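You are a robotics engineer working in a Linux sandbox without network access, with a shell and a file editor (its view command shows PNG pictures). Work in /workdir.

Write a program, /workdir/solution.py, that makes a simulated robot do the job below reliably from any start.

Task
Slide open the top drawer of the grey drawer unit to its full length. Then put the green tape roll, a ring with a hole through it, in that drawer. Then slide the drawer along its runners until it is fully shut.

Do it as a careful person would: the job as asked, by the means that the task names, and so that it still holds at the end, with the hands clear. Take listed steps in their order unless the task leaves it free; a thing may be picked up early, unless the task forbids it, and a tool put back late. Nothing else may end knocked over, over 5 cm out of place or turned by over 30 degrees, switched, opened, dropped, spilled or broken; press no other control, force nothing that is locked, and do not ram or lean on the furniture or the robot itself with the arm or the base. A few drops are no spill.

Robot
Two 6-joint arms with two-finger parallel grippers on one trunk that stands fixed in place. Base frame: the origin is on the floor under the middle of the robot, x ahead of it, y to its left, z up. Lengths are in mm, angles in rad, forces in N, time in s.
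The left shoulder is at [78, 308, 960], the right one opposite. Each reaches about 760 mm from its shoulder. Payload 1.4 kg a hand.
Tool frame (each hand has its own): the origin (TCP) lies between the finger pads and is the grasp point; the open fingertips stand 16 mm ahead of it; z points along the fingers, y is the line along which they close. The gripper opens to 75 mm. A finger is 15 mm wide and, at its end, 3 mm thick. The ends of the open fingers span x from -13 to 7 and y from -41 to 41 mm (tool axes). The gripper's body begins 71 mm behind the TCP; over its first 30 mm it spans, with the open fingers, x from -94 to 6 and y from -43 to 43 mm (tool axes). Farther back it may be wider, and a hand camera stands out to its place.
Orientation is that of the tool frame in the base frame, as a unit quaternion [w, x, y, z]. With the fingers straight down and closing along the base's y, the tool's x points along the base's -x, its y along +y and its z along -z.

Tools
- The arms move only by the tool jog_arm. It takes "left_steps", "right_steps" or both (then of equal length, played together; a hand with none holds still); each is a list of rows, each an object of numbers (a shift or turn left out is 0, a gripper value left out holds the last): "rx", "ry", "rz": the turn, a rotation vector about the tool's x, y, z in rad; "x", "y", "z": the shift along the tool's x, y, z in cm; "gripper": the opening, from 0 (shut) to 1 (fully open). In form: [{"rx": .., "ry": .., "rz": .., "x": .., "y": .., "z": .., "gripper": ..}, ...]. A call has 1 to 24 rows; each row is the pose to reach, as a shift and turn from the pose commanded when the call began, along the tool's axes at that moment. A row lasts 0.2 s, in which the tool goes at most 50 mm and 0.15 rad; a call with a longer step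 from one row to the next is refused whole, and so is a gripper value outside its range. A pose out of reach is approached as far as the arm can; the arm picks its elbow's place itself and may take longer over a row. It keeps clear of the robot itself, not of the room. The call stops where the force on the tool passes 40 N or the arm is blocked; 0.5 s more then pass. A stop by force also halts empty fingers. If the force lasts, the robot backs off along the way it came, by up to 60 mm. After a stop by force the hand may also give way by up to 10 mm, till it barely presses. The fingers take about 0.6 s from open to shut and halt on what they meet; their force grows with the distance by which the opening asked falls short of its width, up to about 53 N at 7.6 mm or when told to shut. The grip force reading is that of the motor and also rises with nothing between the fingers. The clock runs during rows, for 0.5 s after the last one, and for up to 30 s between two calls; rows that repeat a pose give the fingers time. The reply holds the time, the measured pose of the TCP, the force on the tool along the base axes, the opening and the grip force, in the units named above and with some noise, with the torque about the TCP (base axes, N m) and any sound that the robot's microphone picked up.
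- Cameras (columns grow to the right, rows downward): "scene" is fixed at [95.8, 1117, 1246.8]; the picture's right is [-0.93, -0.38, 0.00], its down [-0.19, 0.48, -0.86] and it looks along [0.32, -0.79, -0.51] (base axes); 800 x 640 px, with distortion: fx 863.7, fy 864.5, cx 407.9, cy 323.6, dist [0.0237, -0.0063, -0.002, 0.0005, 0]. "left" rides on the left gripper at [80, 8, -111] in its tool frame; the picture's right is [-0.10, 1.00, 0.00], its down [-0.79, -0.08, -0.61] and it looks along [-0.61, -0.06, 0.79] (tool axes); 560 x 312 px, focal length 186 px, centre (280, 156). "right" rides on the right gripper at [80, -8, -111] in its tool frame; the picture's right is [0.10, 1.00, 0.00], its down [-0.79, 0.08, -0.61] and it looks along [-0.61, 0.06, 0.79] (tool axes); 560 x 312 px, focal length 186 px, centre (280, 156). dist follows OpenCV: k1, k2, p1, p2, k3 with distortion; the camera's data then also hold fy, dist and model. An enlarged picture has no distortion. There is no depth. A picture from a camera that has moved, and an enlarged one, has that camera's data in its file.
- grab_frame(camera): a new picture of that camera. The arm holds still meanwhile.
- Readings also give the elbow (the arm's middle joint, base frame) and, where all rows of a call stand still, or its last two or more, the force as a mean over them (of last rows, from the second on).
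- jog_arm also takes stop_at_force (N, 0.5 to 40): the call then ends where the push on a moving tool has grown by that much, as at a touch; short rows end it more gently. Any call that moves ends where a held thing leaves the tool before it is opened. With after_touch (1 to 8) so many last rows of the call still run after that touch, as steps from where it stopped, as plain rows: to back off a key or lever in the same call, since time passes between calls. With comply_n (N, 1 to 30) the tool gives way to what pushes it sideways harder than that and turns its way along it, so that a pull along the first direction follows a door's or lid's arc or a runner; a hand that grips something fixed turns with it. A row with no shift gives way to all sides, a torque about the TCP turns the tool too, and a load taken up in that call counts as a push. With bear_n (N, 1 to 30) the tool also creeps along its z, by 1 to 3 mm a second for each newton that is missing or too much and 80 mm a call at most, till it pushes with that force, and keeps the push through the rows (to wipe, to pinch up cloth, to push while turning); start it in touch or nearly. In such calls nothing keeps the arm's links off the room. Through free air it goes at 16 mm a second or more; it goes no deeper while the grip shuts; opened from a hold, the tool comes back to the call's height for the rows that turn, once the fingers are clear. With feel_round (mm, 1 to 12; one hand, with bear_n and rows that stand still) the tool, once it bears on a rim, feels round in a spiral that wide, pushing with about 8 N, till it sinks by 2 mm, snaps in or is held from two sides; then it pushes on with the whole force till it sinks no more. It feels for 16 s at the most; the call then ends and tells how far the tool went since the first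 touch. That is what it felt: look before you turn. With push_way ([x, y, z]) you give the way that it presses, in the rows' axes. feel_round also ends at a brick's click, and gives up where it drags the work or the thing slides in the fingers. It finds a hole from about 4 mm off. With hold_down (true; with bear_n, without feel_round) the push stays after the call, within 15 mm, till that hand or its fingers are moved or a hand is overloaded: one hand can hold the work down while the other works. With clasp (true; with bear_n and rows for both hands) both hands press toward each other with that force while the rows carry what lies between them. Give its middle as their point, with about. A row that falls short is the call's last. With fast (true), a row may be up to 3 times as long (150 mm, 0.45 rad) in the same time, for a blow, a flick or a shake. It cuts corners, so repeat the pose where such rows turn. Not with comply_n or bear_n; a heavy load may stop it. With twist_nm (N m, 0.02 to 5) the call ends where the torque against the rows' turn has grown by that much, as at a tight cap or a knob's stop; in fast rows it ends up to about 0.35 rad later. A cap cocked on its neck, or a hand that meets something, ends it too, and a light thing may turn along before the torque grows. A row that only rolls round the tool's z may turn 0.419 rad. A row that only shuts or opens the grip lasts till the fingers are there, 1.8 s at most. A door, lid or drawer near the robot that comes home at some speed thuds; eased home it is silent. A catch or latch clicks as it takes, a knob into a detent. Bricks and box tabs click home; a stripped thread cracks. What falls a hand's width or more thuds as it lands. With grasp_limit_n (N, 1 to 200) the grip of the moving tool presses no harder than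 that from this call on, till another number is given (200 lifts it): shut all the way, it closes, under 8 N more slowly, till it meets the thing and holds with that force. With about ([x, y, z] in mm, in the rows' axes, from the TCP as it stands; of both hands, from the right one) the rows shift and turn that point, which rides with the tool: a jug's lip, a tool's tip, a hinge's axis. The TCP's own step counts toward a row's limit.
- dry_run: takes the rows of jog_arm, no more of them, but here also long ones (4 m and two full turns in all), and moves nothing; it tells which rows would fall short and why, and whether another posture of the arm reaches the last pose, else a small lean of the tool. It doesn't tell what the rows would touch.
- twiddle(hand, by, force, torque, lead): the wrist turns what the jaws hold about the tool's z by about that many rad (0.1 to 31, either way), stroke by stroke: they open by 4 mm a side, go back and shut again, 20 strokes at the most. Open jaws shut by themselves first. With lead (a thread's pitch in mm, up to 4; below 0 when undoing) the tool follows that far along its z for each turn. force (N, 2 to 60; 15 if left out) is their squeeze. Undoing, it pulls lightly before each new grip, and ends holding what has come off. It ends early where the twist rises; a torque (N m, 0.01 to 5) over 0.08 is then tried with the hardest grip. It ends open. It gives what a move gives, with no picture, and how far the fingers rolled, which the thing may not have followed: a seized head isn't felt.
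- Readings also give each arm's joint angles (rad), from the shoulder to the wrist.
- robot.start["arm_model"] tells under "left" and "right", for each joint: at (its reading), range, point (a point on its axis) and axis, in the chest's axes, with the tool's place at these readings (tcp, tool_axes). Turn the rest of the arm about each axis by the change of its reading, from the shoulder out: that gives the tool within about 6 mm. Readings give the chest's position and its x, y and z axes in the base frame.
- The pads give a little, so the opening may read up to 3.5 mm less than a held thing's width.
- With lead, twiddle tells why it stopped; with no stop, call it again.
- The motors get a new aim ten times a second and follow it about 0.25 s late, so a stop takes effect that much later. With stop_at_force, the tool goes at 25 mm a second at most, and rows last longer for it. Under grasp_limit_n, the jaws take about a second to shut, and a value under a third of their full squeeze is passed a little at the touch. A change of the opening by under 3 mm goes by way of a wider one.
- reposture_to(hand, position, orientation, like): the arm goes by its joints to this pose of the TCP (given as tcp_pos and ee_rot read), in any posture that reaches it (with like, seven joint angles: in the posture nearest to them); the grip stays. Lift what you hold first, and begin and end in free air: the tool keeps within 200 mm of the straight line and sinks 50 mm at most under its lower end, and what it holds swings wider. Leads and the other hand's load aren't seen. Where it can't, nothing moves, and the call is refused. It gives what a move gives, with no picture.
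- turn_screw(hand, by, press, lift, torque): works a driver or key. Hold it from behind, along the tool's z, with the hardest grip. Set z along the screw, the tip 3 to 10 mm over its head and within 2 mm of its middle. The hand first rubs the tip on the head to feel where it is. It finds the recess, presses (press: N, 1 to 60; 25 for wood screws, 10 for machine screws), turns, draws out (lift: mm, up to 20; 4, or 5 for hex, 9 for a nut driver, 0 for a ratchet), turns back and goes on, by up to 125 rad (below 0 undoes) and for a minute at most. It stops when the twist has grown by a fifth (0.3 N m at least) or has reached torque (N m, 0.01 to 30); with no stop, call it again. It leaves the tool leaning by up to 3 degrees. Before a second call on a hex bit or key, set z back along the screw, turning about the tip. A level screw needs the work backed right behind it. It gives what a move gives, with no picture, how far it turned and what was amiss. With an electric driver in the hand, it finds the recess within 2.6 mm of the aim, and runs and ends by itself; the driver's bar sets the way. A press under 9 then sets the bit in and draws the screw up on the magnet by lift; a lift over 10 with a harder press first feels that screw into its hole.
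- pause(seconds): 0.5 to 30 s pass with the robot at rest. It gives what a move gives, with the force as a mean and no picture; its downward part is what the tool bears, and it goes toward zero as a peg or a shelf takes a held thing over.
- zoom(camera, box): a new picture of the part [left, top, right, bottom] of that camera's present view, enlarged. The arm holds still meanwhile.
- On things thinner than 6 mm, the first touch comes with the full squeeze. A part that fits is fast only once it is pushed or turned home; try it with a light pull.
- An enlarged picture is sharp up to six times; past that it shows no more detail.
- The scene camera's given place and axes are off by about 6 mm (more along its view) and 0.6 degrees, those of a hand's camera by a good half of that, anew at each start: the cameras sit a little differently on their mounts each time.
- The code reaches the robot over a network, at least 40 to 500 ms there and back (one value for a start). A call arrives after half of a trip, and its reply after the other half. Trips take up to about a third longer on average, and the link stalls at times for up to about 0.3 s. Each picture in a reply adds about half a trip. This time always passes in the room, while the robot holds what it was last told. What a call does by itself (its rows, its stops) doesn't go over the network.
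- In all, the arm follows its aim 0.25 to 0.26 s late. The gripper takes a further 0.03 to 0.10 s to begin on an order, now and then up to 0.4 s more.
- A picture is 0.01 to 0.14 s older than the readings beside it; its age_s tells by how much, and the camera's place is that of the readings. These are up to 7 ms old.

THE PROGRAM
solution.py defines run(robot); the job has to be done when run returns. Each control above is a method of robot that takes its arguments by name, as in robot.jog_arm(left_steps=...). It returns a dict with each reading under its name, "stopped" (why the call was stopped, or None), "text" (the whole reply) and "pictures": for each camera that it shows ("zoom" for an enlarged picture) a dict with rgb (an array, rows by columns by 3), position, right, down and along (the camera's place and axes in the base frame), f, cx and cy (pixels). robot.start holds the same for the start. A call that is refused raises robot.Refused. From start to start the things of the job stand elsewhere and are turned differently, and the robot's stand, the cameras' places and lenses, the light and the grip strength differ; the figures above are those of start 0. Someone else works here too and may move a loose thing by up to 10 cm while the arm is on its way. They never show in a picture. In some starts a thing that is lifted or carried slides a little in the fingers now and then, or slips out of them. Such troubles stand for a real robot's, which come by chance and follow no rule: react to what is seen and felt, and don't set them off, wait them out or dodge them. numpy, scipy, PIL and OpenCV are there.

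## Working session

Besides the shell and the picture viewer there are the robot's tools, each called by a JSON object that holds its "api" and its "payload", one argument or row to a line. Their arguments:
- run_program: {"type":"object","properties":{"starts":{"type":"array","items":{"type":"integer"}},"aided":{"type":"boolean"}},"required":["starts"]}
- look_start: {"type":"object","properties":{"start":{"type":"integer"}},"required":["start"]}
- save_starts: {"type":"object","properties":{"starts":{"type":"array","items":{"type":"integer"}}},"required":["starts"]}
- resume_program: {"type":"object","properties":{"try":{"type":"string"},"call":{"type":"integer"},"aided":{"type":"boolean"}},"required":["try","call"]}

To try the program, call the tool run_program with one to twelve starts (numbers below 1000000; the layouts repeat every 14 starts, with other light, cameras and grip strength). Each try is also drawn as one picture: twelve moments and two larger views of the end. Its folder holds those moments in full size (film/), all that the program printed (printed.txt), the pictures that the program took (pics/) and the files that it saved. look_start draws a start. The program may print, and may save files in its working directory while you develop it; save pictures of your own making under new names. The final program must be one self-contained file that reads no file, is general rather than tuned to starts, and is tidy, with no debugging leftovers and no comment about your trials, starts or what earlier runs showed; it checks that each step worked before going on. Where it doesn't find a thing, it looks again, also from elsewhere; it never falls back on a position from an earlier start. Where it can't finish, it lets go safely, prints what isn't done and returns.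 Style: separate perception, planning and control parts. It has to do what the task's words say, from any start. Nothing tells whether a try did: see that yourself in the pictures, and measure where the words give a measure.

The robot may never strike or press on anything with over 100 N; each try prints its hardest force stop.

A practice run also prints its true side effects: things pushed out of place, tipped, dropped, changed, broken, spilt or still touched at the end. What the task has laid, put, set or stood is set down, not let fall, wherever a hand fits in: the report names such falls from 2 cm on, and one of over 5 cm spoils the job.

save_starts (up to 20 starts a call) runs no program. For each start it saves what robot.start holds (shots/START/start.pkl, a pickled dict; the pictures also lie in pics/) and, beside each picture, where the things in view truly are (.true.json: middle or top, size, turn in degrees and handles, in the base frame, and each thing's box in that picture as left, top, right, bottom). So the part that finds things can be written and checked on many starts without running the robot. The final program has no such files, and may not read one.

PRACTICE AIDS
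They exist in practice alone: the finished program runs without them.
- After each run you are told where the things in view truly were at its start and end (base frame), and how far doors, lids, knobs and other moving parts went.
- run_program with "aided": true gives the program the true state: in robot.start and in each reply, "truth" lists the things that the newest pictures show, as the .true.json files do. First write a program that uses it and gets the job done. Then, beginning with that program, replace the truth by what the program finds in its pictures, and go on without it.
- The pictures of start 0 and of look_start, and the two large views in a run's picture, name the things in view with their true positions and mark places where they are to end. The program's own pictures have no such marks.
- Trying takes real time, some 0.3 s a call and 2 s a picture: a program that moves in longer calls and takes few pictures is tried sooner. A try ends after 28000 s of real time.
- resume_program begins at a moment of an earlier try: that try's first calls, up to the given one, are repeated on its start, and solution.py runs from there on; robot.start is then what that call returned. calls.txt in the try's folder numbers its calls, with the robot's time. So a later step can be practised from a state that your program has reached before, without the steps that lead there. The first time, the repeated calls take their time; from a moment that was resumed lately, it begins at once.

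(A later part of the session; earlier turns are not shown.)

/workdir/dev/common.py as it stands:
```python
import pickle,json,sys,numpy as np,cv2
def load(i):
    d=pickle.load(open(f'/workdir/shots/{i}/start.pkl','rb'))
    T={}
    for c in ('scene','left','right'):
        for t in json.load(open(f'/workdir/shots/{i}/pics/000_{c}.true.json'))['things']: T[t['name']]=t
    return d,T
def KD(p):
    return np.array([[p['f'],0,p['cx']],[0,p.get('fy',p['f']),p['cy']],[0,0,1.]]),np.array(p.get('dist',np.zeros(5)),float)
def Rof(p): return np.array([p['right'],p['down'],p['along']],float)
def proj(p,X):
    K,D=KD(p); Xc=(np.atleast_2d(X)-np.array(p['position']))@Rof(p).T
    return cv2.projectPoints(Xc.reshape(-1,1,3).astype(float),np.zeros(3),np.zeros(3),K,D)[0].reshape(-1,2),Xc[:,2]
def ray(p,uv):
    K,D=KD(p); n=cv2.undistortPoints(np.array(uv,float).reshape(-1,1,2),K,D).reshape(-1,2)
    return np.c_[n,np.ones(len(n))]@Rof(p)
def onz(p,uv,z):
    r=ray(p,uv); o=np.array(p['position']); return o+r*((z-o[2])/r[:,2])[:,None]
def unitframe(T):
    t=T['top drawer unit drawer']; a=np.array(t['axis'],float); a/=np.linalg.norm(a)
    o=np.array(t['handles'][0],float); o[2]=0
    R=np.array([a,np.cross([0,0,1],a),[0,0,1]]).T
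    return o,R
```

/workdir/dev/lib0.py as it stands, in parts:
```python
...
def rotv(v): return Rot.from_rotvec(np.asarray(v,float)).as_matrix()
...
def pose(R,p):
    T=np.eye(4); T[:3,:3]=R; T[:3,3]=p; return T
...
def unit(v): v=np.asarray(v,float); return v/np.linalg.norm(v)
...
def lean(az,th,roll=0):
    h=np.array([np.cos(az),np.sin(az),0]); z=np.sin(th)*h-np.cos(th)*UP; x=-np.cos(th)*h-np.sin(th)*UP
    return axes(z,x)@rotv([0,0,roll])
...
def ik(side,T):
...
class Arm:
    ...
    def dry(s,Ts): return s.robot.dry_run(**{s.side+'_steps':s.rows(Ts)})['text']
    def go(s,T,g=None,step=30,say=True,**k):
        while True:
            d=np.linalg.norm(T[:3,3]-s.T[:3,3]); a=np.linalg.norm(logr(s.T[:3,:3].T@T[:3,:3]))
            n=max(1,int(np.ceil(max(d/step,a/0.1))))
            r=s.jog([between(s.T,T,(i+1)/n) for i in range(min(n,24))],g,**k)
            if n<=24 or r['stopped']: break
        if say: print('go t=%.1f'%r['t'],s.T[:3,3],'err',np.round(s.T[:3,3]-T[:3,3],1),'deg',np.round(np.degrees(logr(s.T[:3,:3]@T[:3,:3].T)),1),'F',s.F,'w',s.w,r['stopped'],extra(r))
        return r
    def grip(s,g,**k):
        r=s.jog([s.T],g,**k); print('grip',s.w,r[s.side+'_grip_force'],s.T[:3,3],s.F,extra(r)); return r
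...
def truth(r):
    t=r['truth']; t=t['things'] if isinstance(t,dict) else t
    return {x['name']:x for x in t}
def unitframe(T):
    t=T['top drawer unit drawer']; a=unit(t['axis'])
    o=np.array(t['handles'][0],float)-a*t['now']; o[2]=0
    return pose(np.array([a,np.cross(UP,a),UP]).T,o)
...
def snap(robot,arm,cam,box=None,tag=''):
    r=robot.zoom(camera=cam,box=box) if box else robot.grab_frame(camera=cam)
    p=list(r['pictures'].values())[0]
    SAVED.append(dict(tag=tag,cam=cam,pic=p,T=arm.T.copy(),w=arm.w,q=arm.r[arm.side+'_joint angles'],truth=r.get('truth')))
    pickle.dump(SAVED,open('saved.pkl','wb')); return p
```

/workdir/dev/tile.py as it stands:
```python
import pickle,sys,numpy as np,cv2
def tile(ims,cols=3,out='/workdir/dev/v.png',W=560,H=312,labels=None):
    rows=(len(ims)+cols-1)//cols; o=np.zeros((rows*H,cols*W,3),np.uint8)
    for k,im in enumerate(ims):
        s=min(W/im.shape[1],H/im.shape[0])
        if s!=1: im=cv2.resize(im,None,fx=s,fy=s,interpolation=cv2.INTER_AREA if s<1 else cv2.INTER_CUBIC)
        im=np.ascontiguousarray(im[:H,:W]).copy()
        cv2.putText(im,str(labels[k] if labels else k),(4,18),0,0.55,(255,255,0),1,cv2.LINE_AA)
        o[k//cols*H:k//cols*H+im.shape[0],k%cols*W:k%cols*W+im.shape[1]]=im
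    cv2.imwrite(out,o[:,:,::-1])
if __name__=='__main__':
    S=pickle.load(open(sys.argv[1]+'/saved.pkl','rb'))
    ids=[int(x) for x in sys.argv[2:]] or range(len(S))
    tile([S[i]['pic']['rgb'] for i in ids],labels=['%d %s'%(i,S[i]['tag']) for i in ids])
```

View /workdir/dev/v.png

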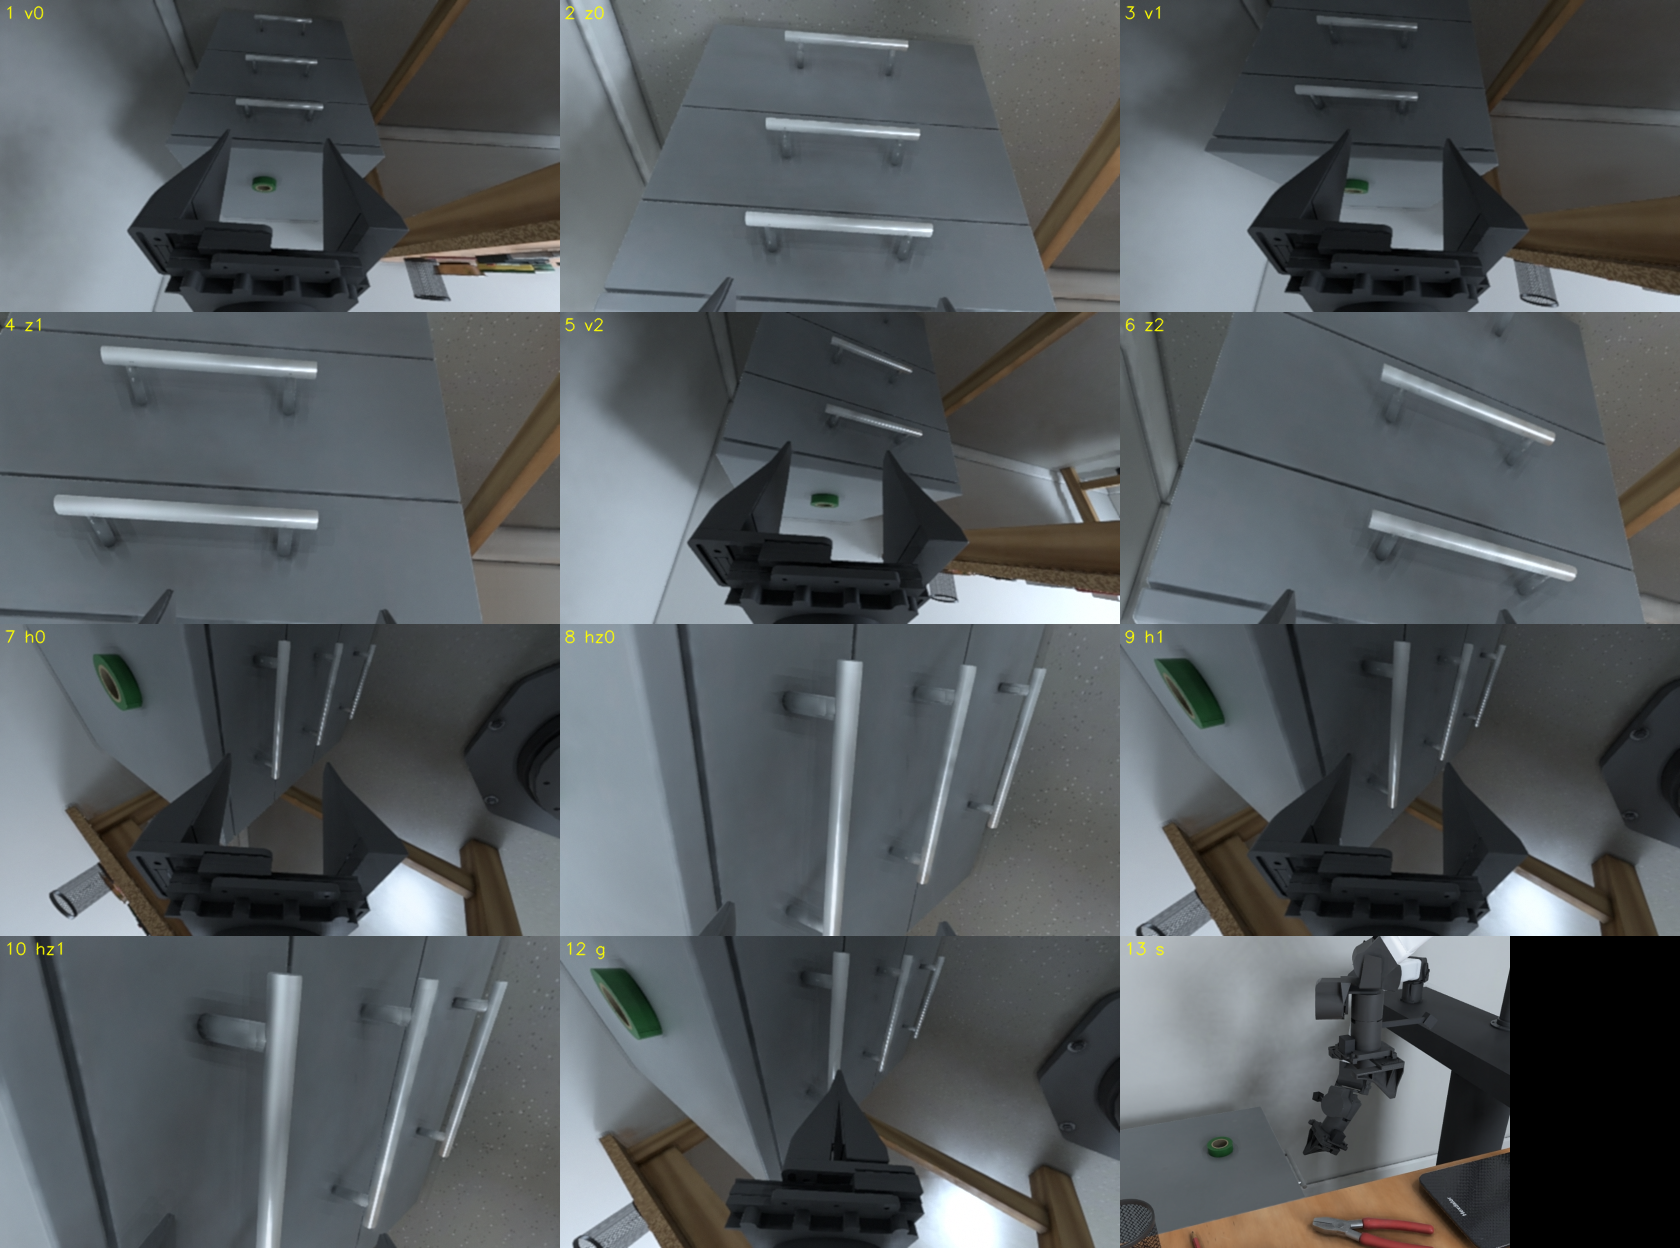

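```bash
cd /workdir/dev; cat > ba.py <<'E'
from common import *
from lib0 import *
from scipy.optimize import least_squares
np.set_printoptions(precision=1,suppress=True,linewidth=160)
S=pickle.load(open('../runs/005_start7/saved.pkl','rb'))
d,T=load(7); U=unitframe(T)
names='bar z2 z3 xf W g0 g1 g2 zb post xb'.split()
x0=np.array([85,361,205,-35,210,575,425,270,50,64,-590.])
def pts(x):
    m=dict(zip(names,x)); P={}
    for s,n in((1,'L'),(-1,'R')):
        for k,z in enumerate((516,m['z2'],m['z3'])):
            P['b%d'%k+n]=(0,s*m['bar'],z); P['p%d'%k+n]=(m['xf'],s*m['post'],z)
        for g in('g0','g1','g2','zb'): P[g+n]=(m['xf'],s*m['W'],m[g])
        P['t'+n]=(m['xf'],s*m['W'],600); P['k'+n]=(m['xb'],s*m['W'],600)
    P['tape']=(-183,26,609.5)
    return P
obs={2:((560,0),dict(b2L=(785,36),b2R=(908,46),b1L=(766,124),b1R=(920,134),b0L=(745,218),b0R=(932,230),g2L=(683,106),g2R=(1000,129),g1L=(642,200),g1R=(1027,220),g0L=(605,289),zbL=(713,25),zbR=(974,46),p0L=(772,249),p0R=(905,257),p1L=(786,154),p1R=(898,162),p2L=(800,67),p2R=(890,73))),
1:((0,0),dict(b0L=(236,102),b0R=(323,107),tL=(165,147),tR=(385,157),g0L=(171,134),g0R=(382,144),tape=(264,184),kR=(319,222))),
4:((0,312),dict(b1L=(101,355),b1R=(317,370),b0L=(55,504),b0R=(318,520),g2R=(433,358),g1R=(461,502),p0L=(108,540),p0R=(284,550),p1L=(140,400),p1R=(288,410))),
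3:((1120,0),dict(tL=(1205,150),tR=(1499,164),g0L=(1213,135),g0R=(1496,151),g1L=(1242,73))),
6:((1120,312),dict(b1L=(1383,372),b1R=(1554,439),b0L=(1371,519),b0R=(1575,574),g1L=(1195,440),g1R=(1634,570),g2R=(1605,444),g0L=(1147,582),p0L=(1384,556),p1L=(1391,418),p1R=(1516,460))),
8:((560,624),dict(b0L=(850,661),b1L=(969,666),b1R=(924,883),b2L=(1039,669),b2R=(993,828),p0L=(788,703),p1L=(918,692),p2L=(1002,688),p1R=(894,852))),
7:((0,624),dict(b0R=(275,778),tape=(118,682))),
10:((0,936),dict(b0L=(286,974),b1L=(428,980),b1R=(370,1228),b2L=(501,982),b2R=(443,1157),p0L=(203,1029),p1L=(366,1011),p2L=(457,1002))),
9:((1120,624),dict(b0R=(1394,807),tape=(1190,693)))}
grp={1:0,2:0,3:1,4:1,6:2,7:3,8:3,9:4,10:4}
def res(v):
    P=pts(v[:len(x0)]); r=[]
    for i,(o,ob) in obs.items():
        p=dict(S[i]['pic']); e=v[len(x0)+6*grp[i]:][:6]
        R=rotv(e[:3]/57.3)
        for k in('right','down','along'): p[k]=R@p[k]
        p['position']=p['position']+e[3:]
        X=np.array([P[k] for k in ob])@U[:3,:3].T+U[:3,3]
        r+=list((proj(p,X)[0]-(np.array(list(ob.values()))-o)).ravel())
    return np.r_[r,v[len(x0):]*0.01,(v[1]-361)]
s=least_squares(res,np.r_[x0,np.zeros(30)],loss='soft_l1')
print(dict(zip(names,s.x.round(1).tolist()))); print(s.x[len(x0):].reshape(-1,6)); print(np.std(s.fun),np.abs(s.fun).max())
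for g,i in enumerate((2,4,6,8,10)):
    e=s.x[len(x0)+6*g:][:6]; c=S[i]['pic']['position']; t=S[i]['T'][:3,3]
    print('tcp err',rotv(e[:3]/57.3)@(t-c)+c+e[3:]-t)
E
python3 ba.py
```

```text
{'bar': 85.1, 'z2': 365.0, 'z3': 155.6, 'xf': -36.6, 'W': 206.9, 'g0': 574.9, 'g1': 457.3, 'g2': 277.6, 'zb': 47.8, 'post': 65.0, 'xb': -594.0}
[[  0.5  -0.8  -2.2  -2.8   1.4  -2.7]
 [  0.6  -0.5  -2.   -0.7   0.3  -2.3]
 [  1.2  -0.3  -1.5  -1.5  -3.8  -1.8]
 [  1.4  -0.8  -1.3  -4.9 -11.3  -6.7]
 [  1.4  -0.6  -1.   -3.2 -10.7  -7.7]]
1.1142144862313126 4.615791929127553
tcp err [-1.5 -2.2 -1.1]
tcp err [-0.  -3.5 -1.1]
tcp err [-0.1 -5.5 -0.2]
tcp err [ -1.7 -10.3  -3.9]
tcp err [-0.8 -9.4 -5.2]
```

```bash
cd /workdir; cat >> dev/lib0.py <<'E'
def park(a):
    k=ik(a.side,a.T); az=k['az']; s=1 if a.side=='left' else -1
    p=np.array([60+200*np.cos(az),300*s+200*np.sin(az),1000.])
    T=a.T.copy(); T[2,3]=max(T[2,3],900); T[:3,:3]=lean(az,0); a.go(T,step=45)
    a.go(pose(lean(az,0),p),step=45)
def brief(side,T):
    k=ik(side,T); return ' '.join('%s=%s'%(n,np.round(k[n],2 if n not in 'PEr' else 0)) for n in('az','q2','q4','q5','yaw','roll','r','P'))
E
cat > dev/e2.py <<'E'
def run(robot):
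    U=unitframe(truth(robot.start)); out=U[:3,0]; az=np.arctan2(-out[1],-out[0])
    side='left' if U[1,3]>100 else 'right'
    a=Arm(robot,side); b=Arm(robot,'left' if side=='right' else 'right'); park(b)
    P=lambda *v:(U@np.array([*v,1.]))[:3]
    best=min((1,-1),key=lambda s:abs(ik(side,pose(lean(az,.5,s*np.pi/2),P(0,0,516)))['roll']))
    R=lean(az,.5,best*np.pi/2)
    for k,b in enumerate((160,50)):
        T=pose(R,P(0,0,516)-b*R[:,2]); print(a.dry([T]),brief(side,T))
        a.go(T); a.go(T,g=.5); snap(robot,a,side,tag='h%d'%k)
    T=pose(R,P(0,0,516)); a.go(T,step=10,stop_at_force=20);a.go(T); snap(robot,a,side,tag='at'); a.grip(0); snap(robot,a,side,tag='grip')
    print(a.dry([pose(R,P(s,0,516)) for s in range(20,480,20)]))
    for s in (10,20,40,80,140,200):
        T=a.T.copy(); T[:3,3]+=out*(s-(a.T[:3,3]-P(0,0,516))@out); a.go(T,step=10); snap(robot,a,side,tag='pull%d'%s)
        print('  now',truth(a.r).get('top drawer unit drawer',{}).get('now'))
    snap(robot,a,'scene',tag='s')
    a.grip(.5); T=a.T.copy(); T[:3,3]-=R[:,2]*30; a.go(T); T[2,3]=700; T[:3,3]-=out*60; a.go(T,g=1)
    for k,(p,R) in enumerate([(P(100,0,720),lean(az,0)),(P(80,100,660),lean(az,0)),(P(80,-100,660),lean(az,0)),(P(130,0,660),lean(az,0.3))]):
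        T=pose(R,p); print(a.dry([T]),brief(side,T))
        a.go(T); a.go(T); snap(robot,a,side,tag='v%d'%k)
    snap(robot,a,'scene',tag='s')
    print([(n,t['centre'],t.get('handles')) for n,t in truth(a.r).items() if 'drawer' in n])
E
cat dev/lib0.py dev/e2.py > solution.py
```

```text
(no output)
```

{"api": "run_program", "payload": {
  "starts": [12,2],
  "aided": true
}}

```text
start 12: the program crashed; ended at 55 s after 49 calls; force stops 0; side effects: none; picture: runs/006_start12/film.png
truly, at the start (base frame, mm): top drawer unit drawer middle [815.0, -100.0, 503.0], slid to 0.0 (shut 0.0, open 455.0); insulating tape middle [708.0, -76.0, 609.0], turned 62.0 degrees; parts scale tare button middle [289.0, 330.0, 769.0], slid to -0.0 (shut 0.0, open 2.0); parts scale middle [375.0, 385.0, 759.0], turned -90.0 degrees; pliers middle [597.0, 373.0, 758.0], turned -30.0 degrees
truly, at the end (base frame, mm): top drawer unit drawer middle [617.0, -100.0, 503.0], slid to 197.8 (shut 0.0, open 455.0); insulating tape middle [708.0, -76.0, 609.0], turned 62.0 degrees; top drawer unit drawer inside top [677.0, -100.0, 490.0], turned -90.0 degrees; usb stick middle [547.0, -180.0, 495.0], turned -70.0 degrees; block battery middle [627.0, -190.0, 515.0], turned -90.0 degrees; parts scale tare button middle [289.0, 330.0, 769.0], slid to -0.0 (shut 0.0, open 2.0); mini screwdriver middle [703.0, -24.0, 494.0], turned -90.0 degrees; mini screwdriver middle [743.0, -24.0, 494.0], turned -87.0 degrees; parts scale middle [375.0, 385.0, 759.0], turned -90.0 degrees
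truly, parts that move: top drawer unit drawer slides from 0 (shut) to 455 (open) mm: 0 at the start, 0 to 197.8 on the way, 197.8 at the end; parts scale tare button slides from 0 (shut) to 2 (open) mm: -0 at the start, -0 to -0 on the way, -0 at the end; middle drawer unit drawer slides from 0 (shut) to 455 (open) mm: 0 at the start, 0 to 0 on the way, 0 at the end

grip 37.7 0.0 [ 362.3 -103.8  515.4] [ 2.6  0.5 -4.9] []
go t=35.2 [ 346.2 -102.9  541.5] err [-1.7  0.9 -0.2] deg [-0.   0.   0.1] F [ 0.8  1.5 -3.8] w 37.7 None []
go t=37.2 [ 405.  -105.3  702.7] err [-2.9 -1.5  2.7] deg [-0.1 -0.4 -0.6] F [ 1.7  2.8 -4. ] w 74.8 None []
every row is in reach az=0.41 q2=1.2 q4=1.0 q5=0.94 yaw=0.0 roll=0.41 r=480.0 P=[ 518. -100.  960.]
go t=41.9 [478.4 -97.9 729. ] err [4.4 2.1 9. ] deg [ 0.  -0.9  0.6] F [-11.8  -4.    2.1] w 74.8 None []
go t=42.9 [476.6 -98.2 722.9] err [2.6 1.8 2.9] deg [ 0.5 -0.3  0.1] F [-6.3 -3.5  2.4] w 74.8 None []
every row is in reach az=0.21 q2=1.29 q4=1.07 q5=0.78 yaw=0.0 roll=0.21 r=472.0 P=[ 538. -200.  900.]
go t=45.4 [ 490.3 -202.2  659. ] err [-3.7 -2.2 -1. ] deg [ 0.   0.1 -0.8] F [0.  0.4 2.9] w 74.8 None []
go t=46.5 [ 490.7 -201.3  656.4] err [-3.3 -1.3 -3.6] deg [-0.2  0.6  0. ] F [-6.2 -1.6  2.3] w 74.8 None []
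right hand would fall short: row 1 (row 1: the arm can't take that pose from this posture; short by 69.0 mm and 0.0 rad; no clear posture reaches the last pose from here; it does with the tool turned by [0.192, -0.192, 0.0] rad about the base axes) az=0.56 q2=1.68 q4=0.24 q5=1.22 yaw=0.0 roll=0.56 r=548.0 P=[538.  -0. 900.]
go t=49.1 [501.3 -63.9 667.3] err [  7.3 -63.9   7.3] deg [ 0.8 -1.3  0.8] F [-0.5 -1.2  1. ] w 74.8 None ["right hand out of reach, approached as far as the arm can: row 5 (row 5: the arm can't take that pose from this posture; short by 10.0 mm and 0.0 rad)"]
go t=50.1 [478.2 -74.3 639.3] err [-15.8 -74.3 -20.7] deg [-1.3  3.3  0.6] F [ 1.9  0.9 -4.1] w 74.8 None ["right hand out of reach, approached as far as the arm can: row 1 (row 1: the arm can't take that pose from this posture; short by 20.0 mm and 0.017 rad)"]
every row is in reach az=0.49 q2=1.03 q4=1.66 q5=0.19 yaw=-0.14 roll=0.47 r=391.0 P=[ 420. -109.  903.]
go t=52.7 [460.2 -88.8 682.5] err [16.2 11.2 22.5] deg [ 2.1 -3.9 -0.1] F [-5.4 -3.   3.1] w 74.8 None []
go t=53.7 [ 434.7 -103.2  654.3] err [-9.3 -3.2 -5.7] deg [-1.   1.4 -0.2] F [-5.5 -2.9  3.3] w 74.8 None []
Traceback (most recent call last):
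  File "solution.py", line 101, in run
    print([(n,t['centre'],t.get('handles')) for n,t in truth(a.r).items() if 'drawer' in n])
              ~^^^^^^^^^^
KeyError: 'centre'

start 2: the program crashed; ended at 45 s after 49 calls; force stops 0; side effects: none; picture: runs/006_start2/film.png
truly, at the start (base frame, mm): top drawer unit drawer middle [611.0, 400.0, 503.0], slid to 0.0 (shut 0.0, open 455.0); insulating tape middle [639.0, 550.0, 609.0], turned -12.0 degrees; pliers middle [123.0, 580.0, 758.0], turned 15.0 degrees; parts scale middle [-43.0, 431.0, 759.0], turned -45.0 degrees; cell tester middle [197.0, 728.0, 759.0], turned -45.0 degrees; pencil middle [286.0, 746.0, 754.0], turned -37.0 degrees; pen pot middle [374.0, 785.0, 799.0], turned -45.0 degrees; small cube middle [28.0, 714.0, 770.0], turned -42.0 degrees
truly, at the end (base frame, mm): top drawer unit drawer middle [474.0, 262.0, 503.0], slid to 194.4 (shut 0.0, open 455.0); insulating tape middle [639.0, 550.0, 609.0], turned -12.0 degrees; top drawer unit drawer inside top [517.0, 305.0, 490.0], turned -45.0 degrees; usb stick middle [481.0, 156.0, 495.0], turned -25.0 degrees; mini screwdriver middle [392.0, 289.0, 494.0], turned -45.0 degrees; mini screwdriver middle [420.0, 317.0, 494.0], turned -42.0 degrees; block battery middle [545.0, 206.0, 515.0], turned -45.0 degrees; insulating tape middle [496.0, 369.0, 500.0], turned -45.0 degrees
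truly, parts that move: top drawer unit drawer slides from 0 (shut) to 455 (open) mm: 0 at the start, 0 to 194.4 on the way, 194.4 at the end; middle drawer unit drawer slides from 0 (shut) to 455 (open) mm: 0 at the start, 0 to 0 on the way, 0 at the end
437.9 222.7 514.1] err [ 9.7  9.2 -0.3] deg [ 0.3 -1.  -0. ] F [ 6.3  6.  -0.2] w 11.7 None []
  now 1.7
go t=20.1 [410.3 196.2 514.1] err [-4.  -2.9  0. ] deg [ 1.1 -0.7 -0. ] F [ 4.   0.9 -0.2] w 11.7 None []
  now 39.8
go t=21.7 [384.9 171.6 514.5] err [-0.6  0.2  0.4] deg [-0.   0.2 -0.1] F [ 5.   1.3 -2.3] w 11.7 None []
  now 74.6
go t=23.8 [341.3 129.6 515.4] err [-1.4  0.2  0.9] deg [-0.2 -0.1 -0.2] F [ 3.5  1.5 -3.7] w 11.7 None []
  now 134.2
go t=25.9 [297.7  87.7 517. ] err [-1.7 -0.   1.6] deg [-0.8  0.5 -0.2] F [2.3 6.4 0.1] w 11.7 None []
  now 194.3
grip 37.5 0.2 [287.4  87.6 517.8] [ 0.8  1.2 -1.5] []
go t=28.6 [278.7  76.7 542.7] err [ 1.5 -0.7 -1.4] deg [-0.1  0.1  0.2] F [ 1.7 -1.4 -4.4] w 37.5 None []
go t=30.4 [316.6 117.  698.8] err [-3.1 -2.9 -1.2] deg [-0.7  0.6  0.2] F [ 0.9 -0.9 -3.6] w 74.7 None []
every row is in reach az=-0.31 q2=0.74 q4=1.95 q5=0.45 yaw=0.0 roll=-1.1 r=339.0 P=[401. 189. 960.]
go t=34.6 [369.7 159.5 721.3] err [-0.6  1.2  1.3] deg [ 0.6  0.1 -0.4] F [-0.7 -0.3  0.5] w 74.7 None []
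go t=35.5 [371.  158.8 721.2] err [0.7 0.5 1.2] deg [ 0.1  0.  -0.1] F [ 0.7 -0.3 -1.4] w 74.7 None []
every row is in reach az=-0.37 q2=1.18 q4=1.33 q5=0.64 yaw=0.0 roll=-1.16 r=442.0 P=[486. 133. 900.]
go t=37.3 [461.6 101.8 668.9] err [6.5 0.1 8.9] deg [-0.5 -1.2  0.3] F [-7.3  4.1  3.9] w 74.7 None []
go t=38.1 [453.4 101.9 658.4] err [-1.7  0.2 -1.6] deg [0.1 0.3 0.2] F [-3.3  1.6  3.5] w 74.7 None []
every row is in reach az=-0.09 q2=0.81 q4=2.27 q5=0.06 yaw=0.0 roll=-0.88 r=273.0 P=[345. 274. 900.]
go t=40.6 [307.9 240.9 654.2] err [-5.8 -2.2 -5.8] deg [0.4 1.2 0.3] F [ 3.5 -1.  -4.9] w 74.7 None []
go t=41.5 [313.1 243.5 660.3] err [-0.6  0.4  0.3] deg [-0.3 -0.2  0. ] F [ 1.5 -1.3 -6. ] w 74.7 None []
every row is in reach az=-0.53 q2=0.85 q4=2.1 q5=0.12 yaw=0.29 roll=-1.31 r=309.0 P=[339. 135. 906.]
go t=43.3 [353.8 137.5 666.6] err [4.7 0.4 6.6] deg [-1.1 -0.8 -0.4] F [-2.7  1.7  2.8] w 74.7 None []
go t=44.1 [349.2 137.4 659. ] err [ 0.1  0.3 -1. ] deg [0.3 0.4 0. ] F [-2.1  2.7  3.4] w 74.7 None []
Traceback (most recent call last):
  File "solution.py", line 101, in run
    print([(n,t['centre'],t.get('handles')) for n,t in truth(a.r).items() if 'drawer' in n])
              ~^^^^^^^^^^
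KeyError: 'centre'
```

```bash
cd /workdir; grep -v '^  File\|Trace' runs/006_start12/printed.txt | sed -n 3,24p | cut -c1-200; python3 - <<'E'
import sys; sys.path.insert(0,'dev')
from tile import *
A=pickle.load(open('runs/006_start12/saved.pkl','rb'));B=pickle.load(open('runs/006_start2/saved.pkl','rb'))
L=[A[i] for i in (2,9,10,11,12,15)]+[B[i] for i in (3,9,11,12,13,15)]
tile([s['pic']['rgb'] for s in L],labels=[s['tag'] for s in L])
for S in (A,B):
  seen=set()
  for s in S[::-1]:
    t=s['truth']; t=t['things'] if isinstance(t,dict) else t
    for x in t:
        if ('drawer' in x['name'] or x.get('centre',[0,0,0])[2]<560) and x['name'] not in seen: seen.add(x['name']); print({k:v for k,v in x.items() if k!='box'})
E
```

```text
every row is in reach az=0.6 q2=1.12 q4=1.65 q5=-0.05 yaw=-0.27 roll=-1.03 r=393.0 P=[392. -73. 870.]
go t=8.6 [ 497.  -100.1  661.2] err [-0.3 -0.1  4.8] deg [ 0.4  0.1 -0.4] F [1.3 0.5 0. ] w 74.9 None []
go t=10.2 [496.6 -99.6 655.5] err [-0.7  0.4 -0.9] deg [ 0.1 -0.   0.2] F [-1.7 -2.6  1.7] w 38.0 None []
every row is in reach az=0.54 q2=1.55 q4=1.14 q5=0.02 yaw=-0.25 roll=-1.09 r=465.0 P=[443. -72. 773.]
go t=12.5 [554.6 -97.2 562. ] err [4.6 2.8 2.1] deg [-0.2 -0.6 -0.1] F [-7.1 -4.3  5.5] w 38.0 None []
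go t=13.5 [ 549.4 -101.5  557.6] err [-0.6 -1.5 -2.3] deg [-0.2 -0.   0.1] F [ 0.7  0.6 -0.8] w 38.0 None []
go t=16.8 [574.3 -99.5 517.3] err [0.3 0.5 1.3] deg [-0.  -0.3  0.1] F [-9.5 -5.3  8.6] w 38.0 None []
go t=17.7 [573.8 -99.6 515.9] err [-0.2  0.4 -0.1] deg [-0.   0.   0.1] F [-6.  -2.8  6. ] w 38.0 None []
grip 11.8 57.9 [572.6 -99.5 515.2] [-2.2  0.8  2.7] []
right hand would fall short: row 15, 16, 17, 18, 19, 20, 21, 22, 23 (row 15: the arm would meet the robot's body; short by 5.0 mm and 0.0 rad; no clear posture reaches the last pose from here)
go t=21.1 [571.7 -97.6 515.5] err [7.7 1.9 0.3] deg [ 0.9 -1.8  0.1] F [ 8.4  5.4 -4.7] w 11.8 None []
  now 0.0
go t=22.7 [565.3 -96.8 515.2] err [11.3  0.8 -0.3] deg [ 1.6 -2.   1. ] F [16.5  6.2 -9.8] w 11.8 None []
  now 5.5
go t=24.8 [525.9 -97.3 515.3] err [-8.1 -0.5  0.1] deg [-0.4  1.5 -0.3] F [ 6.4  2.4 -1.4] w 11.8 None []
  now 44.6
go t=26.8 [494.6 -97.3 515.5] err [0.6 0.  0.2] deg [-0.2  0.4 -0.1] F [ 5.7  2.2 -1. ] w 11.8 None []
  now 75.6
go t=29.4 [432.2 -97.9 515.6] err [-1.8 -0.6  0.1] deg [-0.3  0.4 -0.1] F [ 5.7  0.2 -0.3] w 11.8 None []
  now 137.3
go t=31.9 [371.3 -98.5 516.7] err [-2.7 -0.6  1.1] deg [-0.5  0.8 -0.2] F [ 4.1 -1.  -1.8] w 11.8 None []
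  now 197.7
{'name': 'top drawer unit drawer', 'centre': [617.0, -100.0, 503.0], 'handles': [[376.0, -100.0, 516.0]], 'moves': 'slides', 'axis': [-1.0, 0.0, 0.0], 'now': 197.8, 'shut_open': [0.0, 455.0]}
{'name': 'top drawer unit drawer inside', 'top': [677.0, -100.0, 490.0], 'size': [331.0, 466.0], 'yaw': -90.0}
{'name': 'usb stick', 'centre': [547.0, -180.0, 495.0], 'size': [58.0, 18.0, 9.0], 'yaw': -70.0, 'tilt': 0, 'foot_top_z': [490.0, 499.0]}
{'name': 'block battery', 'centre': [627.0, -190.0, 515.0], 'size': [26.0, 18.0, 48.0], 'yaw': -90.0, 'tilt': 0, 'foot_top_z': [490.0, 539.0]}
{'name': 'mini screwdriver', 'centre': [703.0, -24.0, 494.0], 'size': [87.0, 9.0, 8.0], 'yaw': -90.0, 'tilt': 0, 'foot_top_z': [490.0, 498.0]}
{'name': 'middle drawer unit drawer', 'centre': [811.0, -100.0, 348.0], 'handles': [[574.0, -100.0, 368.0]], 'moves': 'slides', 'axis': [-1.0, 0.0, 0.0], 'now': 0.0, 'shut_open': [0.0, 455.0]}
{'name': 'top drawer unit drawer', 'centre': [474.0, 262.0, 503.0], 'handles': [[304.0, 92.0, 516.0]], 'moves': 'slides', 'axis': [-0.71, -0.71, 0.0], 'now': 194.4, 'shut_open': [0.0, 455.0]}
{'name': 'top drawer unit drawer inside', 'top': [517.0, 305.0, 490.0], 'size': [331.0, 466.0], 'yaw': -45.0}
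{'name': 'usb stick', 'centre': [481.0, 156.0, 495.0], 'size': [58.0, 18.0, 9.0], 'yaw': -25.0, 'tilt': 0, 'foot_top_z': [490.0, 499.0]}
{'name': 'mini screwdriver', 'centre': [392.0, 289.0, 494.0], 'size': [87.0, 9.0, 8.0], 'yaw': -45.0, 'tilt': 0, 'foot_top_z': [490.0, 498.0]}
{'name': 'block battery', 'centre': [545.0, 206.0, 515.0], 'size': [26.0, 18.0, 48.0], 'yaw': -45.0, 'tilt': 0, 'foot_top_z': [490.0, 539.0]}
{'name': 'insulating tape', 'centre': [496.0, 369.0, 500.0], 'size': [62.0, 62.0, 19.0], 'yaw': -45.0, 'tilt': 0, 'foot_top_z': [490.0, 509.0]}
{'name': 'middle drawer unit drawer', 'centre': [608.0, 397.0, 348.0], 'handles': [[441.0, 229.0, 368.0]], 'moves': 'slides', 'axis': [-0.71, -0.71, 0.0], 'now': 0.0, 'shut_open': [0.0, 455.0]}
```

View /workdir/dev/v.png

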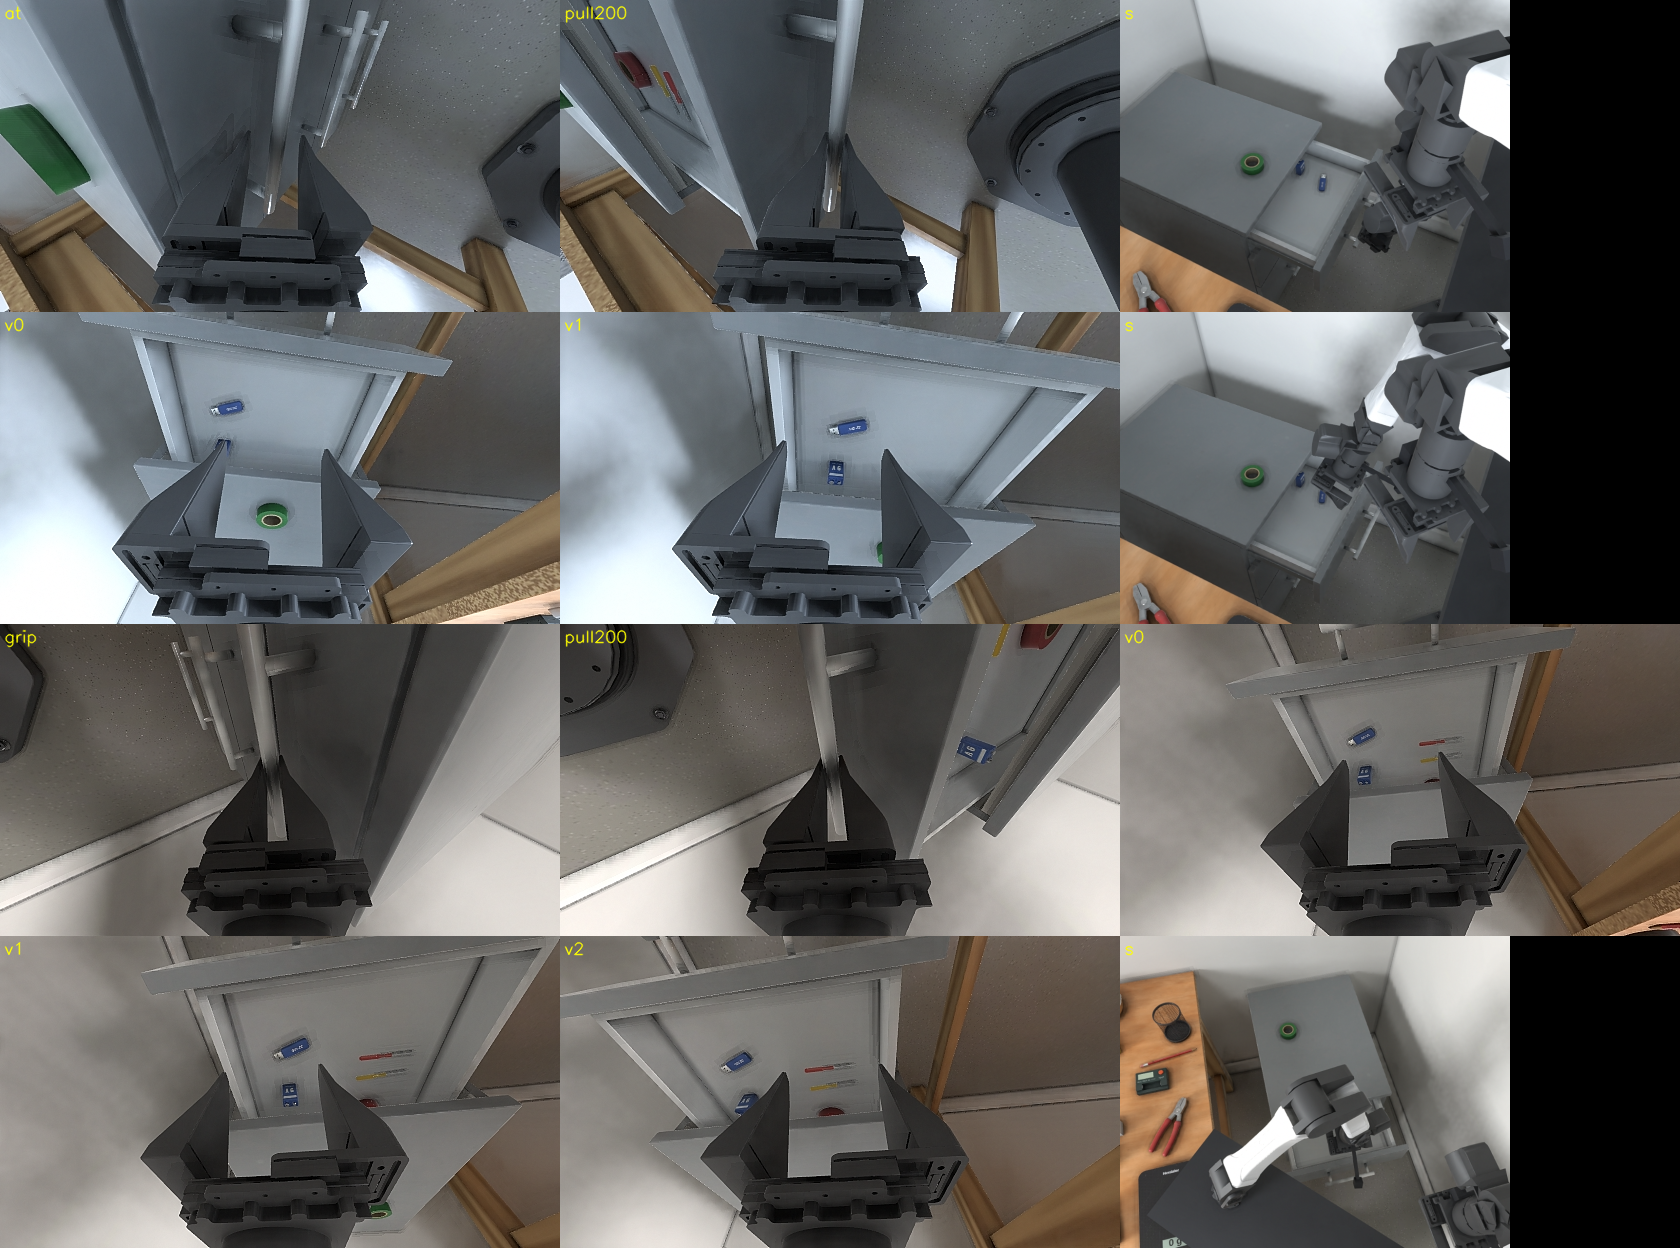

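```bash
cd /workdir/dev; python3 - <<'E'
from common import *
from tile import *
for i in range(14):
    d,T=load(i); print(i,[(c,p['f'],p['rgb'].shape[:2],'dist' in p) for c,p in d['pictures'].items()])
A=pickle.load(open('../runs/006_start12/saved.pkl','rb'));B=pickle.load(open('../runs/006_start2/saved.pkl','rb'))
ims=[cv2.resize(s['pic']['rgb'][:230,20:550],None,fx=3,fy=3,interpolation=cv2.INTER_CUBIC) for s in (A[11],B[13])]
cv2.imwrite('v.png',np.vstack(ims)[:,:,::-1])
E
```

```text
0 [('scene', 863.7, (640, 800), True), ('right', 186.1, (312, 560), False), ('left', 186.1, (312, 560), False)]
1 [('scene', 863.7, (640, 800), True), ('right', 186.1, (312, 560), False), ('left', 186.1, (312, 560), False)]
2 [('scene', 718.8, (640, 800), True), ('right', 186.1, (312, 560), False), ('left', 186.1, (312, 560), False)]
3 [('scene', 863.7, (640, 800), True), ('right', 186.1, (312, 560), False), ('left', 186.1, (312, 560), False)]
4 [('scene', 863.7, (640, 800), True), ('right', 186.1, (312, 560), False), ('left', 186.1, (312, 560), False)]
5 [('scene', 863.7, (640, 800), True), ('right', 186.1, (312, 560), False), ('left', 186.1, (312, 560), False)]
6 [('scene', 863.7, (640, 800), True), ('right', 186.1, (312, 560), False), ('left', 186.1, (312, 560), False)]
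7 [('scene', 863.7, (640, 800), True), ('right', 186.1, (312, 560), False), ('left', 186.1, (312, 560), False)]
8 [('scene', 863.7, (640, 800), True), ('right', 186.1, (312, 560), False), ('left', 186.1, (312, 560), False)]
9 [('scene', 863.7, (640, 800), True), ('right', 186.1, (312, 560), False), ('left', 186.1, (312, 560), False)]
10 [('scene', 863.7, (640, 800), True), ('right', 186.1, (312, 560), False), ('left', 186.1, (312, 560), False)]
11 [('scene', 863.7, (640, 800), True), ('right', 186.1, (312, 560), False), ('left', 186.1, (312, 560), False)]
12 [('scene', 863.7, (640, 800), True), ('right', 186.1, (312, 560), False), ('left', 186.1, (312, 560), False)]
13 [('scene', 863.7, (640, 800), True), ('right', 186.1, (312, 560), False), ('left', 186.1, (312, 560), False)]
```

View /workdir/dev/v.png

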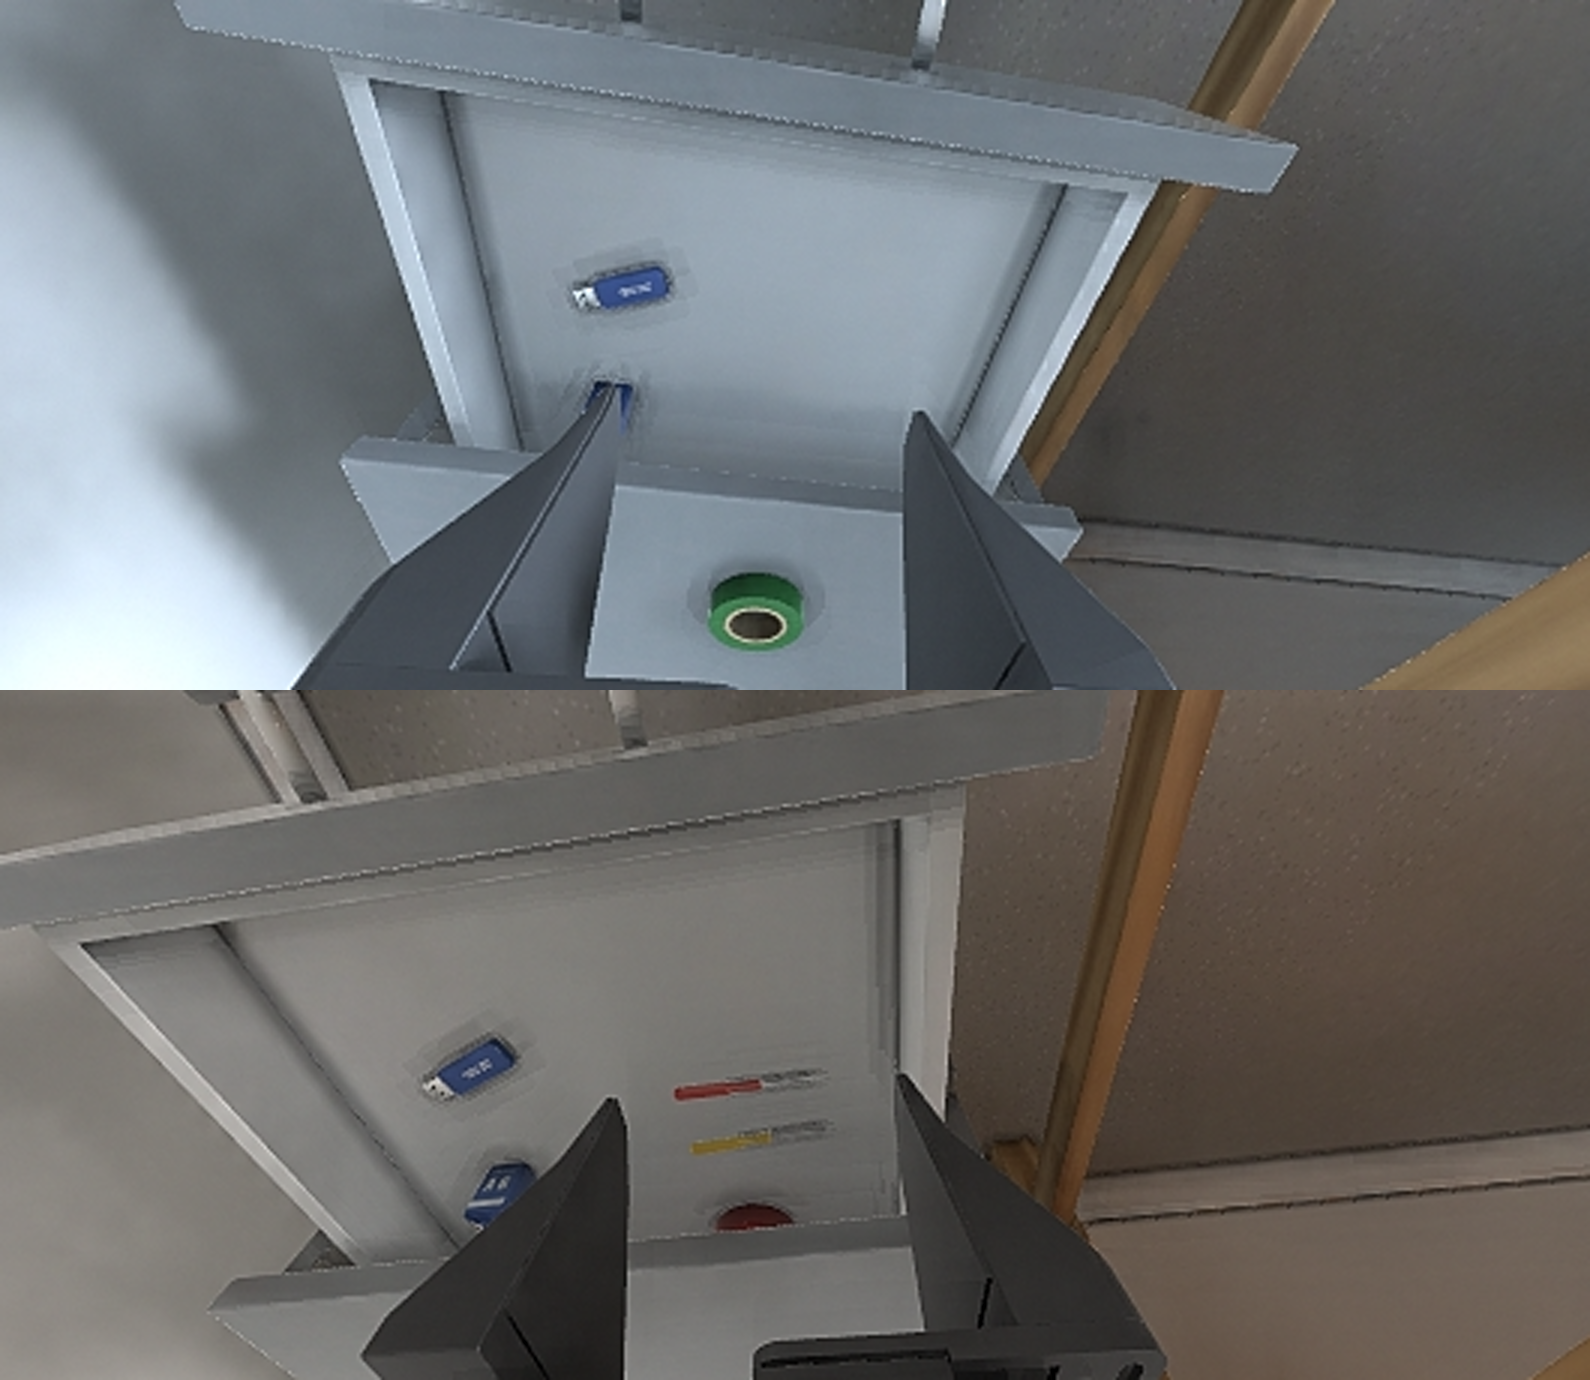

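```bash
cd /workdir/dev; cat > ba2.py <<'E'
from common import *
from lib0 import *
from scipy.optimize import least_squares
np.set_printoptions(precision=1,suppress=True,linewidth=160)
A=pickle.load(open('../runs/006_start12/saved.pkl','rb'));B=pickle.load(open('../runs/006_start2/saved.pkl','rb'))
views=[(A[11],unitframe(load(12)[1]),197.8,0),(B[13],unitframe(load(2)[1]),194.4,690)]
m0=dict(xf=-37,xi=-55,pw=207,pz=572,wz=550,wo=178,wi=165.5,fi=-68,tw=210,tx=-37,tb=575)
pri=dict(wi=1,fi=1,xf=1)
def model(m,s):
    P={};L={}
    for k,n in((1,'L'),(-1,'R')):
        P['po'+n]=(m['xf']+s,k*m['pw'],m['pz']);P['pi'+n]=(m['xi']+s,k*m['pw'],m['pz']);P['ic'+n]=(m['fi']+s,k*m['wi'],m['wz'])
        P['tt'+n]=(m['tx'],k*m['tw'],600);P['tb'+n]=(m['tx'],k*m['tw'],m['tb'])
        L['wo'+n]=((-50,k*m['wo'],m['wz']),(100,k*m['wo'],m['wz']));L['wi'+n]=((-50,k*m['wi'],m['wz']),(100,k*m['wi'],m['wz']));L['fl'+n]=((-50,k*m['wi'],490),(100,k*m['wi'],490))
    for n,x,z in(('po',m['xf']+s,m['pz']),('pi',m['xi']+s,m['pz']),('tt',m['tx'],600),('tb',m['tx'],m['tb'])): L[n]=((x,-100,z),(x,100,z))
    P['tape']=(-134,-24,619);P['usb']=(s-171,80,497)
    return P,L
obs=[(dict(poR=(1297,146),piR=(1271,192),piL=(184,28),poL=(176,3),icL=(371,80),icR=(1126,194),ttL=(340,461),ttR=(1082,529),tbL=(358,437),tbR=(1073,509),tape=(756,623),usb=(621,290)),
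 dict(woL=[(333,57),(456,445)],wiL=[(472,445)],woR=[(1157,182),(998,487)],flL=[(442,93),(522,450)],flR=[(1064,187),(955,440)])),
 (dict(piR=(1100,757),icL=(80,945),icR=(900,822),ttL=(208,1313),tbL=(240,1280),usb=(467,1069)),
 dict(woL=[(33,930),(350,1265)],wiL=[(367,1262)],woR=[(966,788),(947,1125)],wiR=[(900,1060)],flL=[(216,926),(480,1240)],pi=[(0,927),(500,852)],po=[(0,866),(500,784),(1030,694)],tt=[(630,1271),(910,1247)],tb=[(630,1240),(905,1216)]))]
n=len(m0)
def res(v):
    m=dict(zip(m0,v)); r=[]
    for g,((S,U,s,oy),(op,ol)) in enumerate(zip(views,obs)):
        P,L=model(m,s); p=dict(S['pic']); e=v[n+6*g:][:6]; R=rotv(e[:3]/57.3)
        for k in('right','down','along'): p[k]=R@p[k]
        p['position']=p['position']+e[3:]
        pr=lambda X:proj(p,np.array(X,float)@U[:3,:3].T+U[:3,3])[0]
        px=lambda q:np.array([20+(q[0]-1)/3,(q[1]-oy-1)/3])
        for k,q in op.items(): r+=list(pr([P[k]])[0]-px(q))
        for k,qs in ol.items():
            a,b=pr(L[k]); t=unit(b-a)
            r+=[(px(q)-a)@[t[1],-t[0]] for q in qs]
    return np.r_[r,v[n:]*0.01,[(m[k]-m0[k])*w for k,w in pri.items()]]
s=least_squares(res,np.r_[list(m0.values()),np.zeros(12)],loss='soft_l1')
print(dict(zip(m0,s.x.round(1).tolist()))); print(s.x[n:].reshape(-1,6)); print(np.std(s.fun),np.abs(s.fun).max())
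d,T=load(0);print(proj(d['pictures']['scene'],d['pictures']['left']['position']))
E
python3 ba2.py
```

```text
{'xf': -37.9, 'xi': -54.9, 'pw': 212.8, 'pz': 574.3, 'wz': 550.7, 'wo': 179.6, 'wi': 166.0, 'fi': -68.0, 'tw': 212.9, 'tx': -42.4, 'tb': 579.5}
[[ -0.4  -2.6   1.6  -2.7   8.   -2.4]
 [  1.7  -1.2  -1.9 -11.6   4.3   6.7]]
2.1223303516898064 12.5673388407403
(array([[515.9, 242. ]]), array([757.2]))
```

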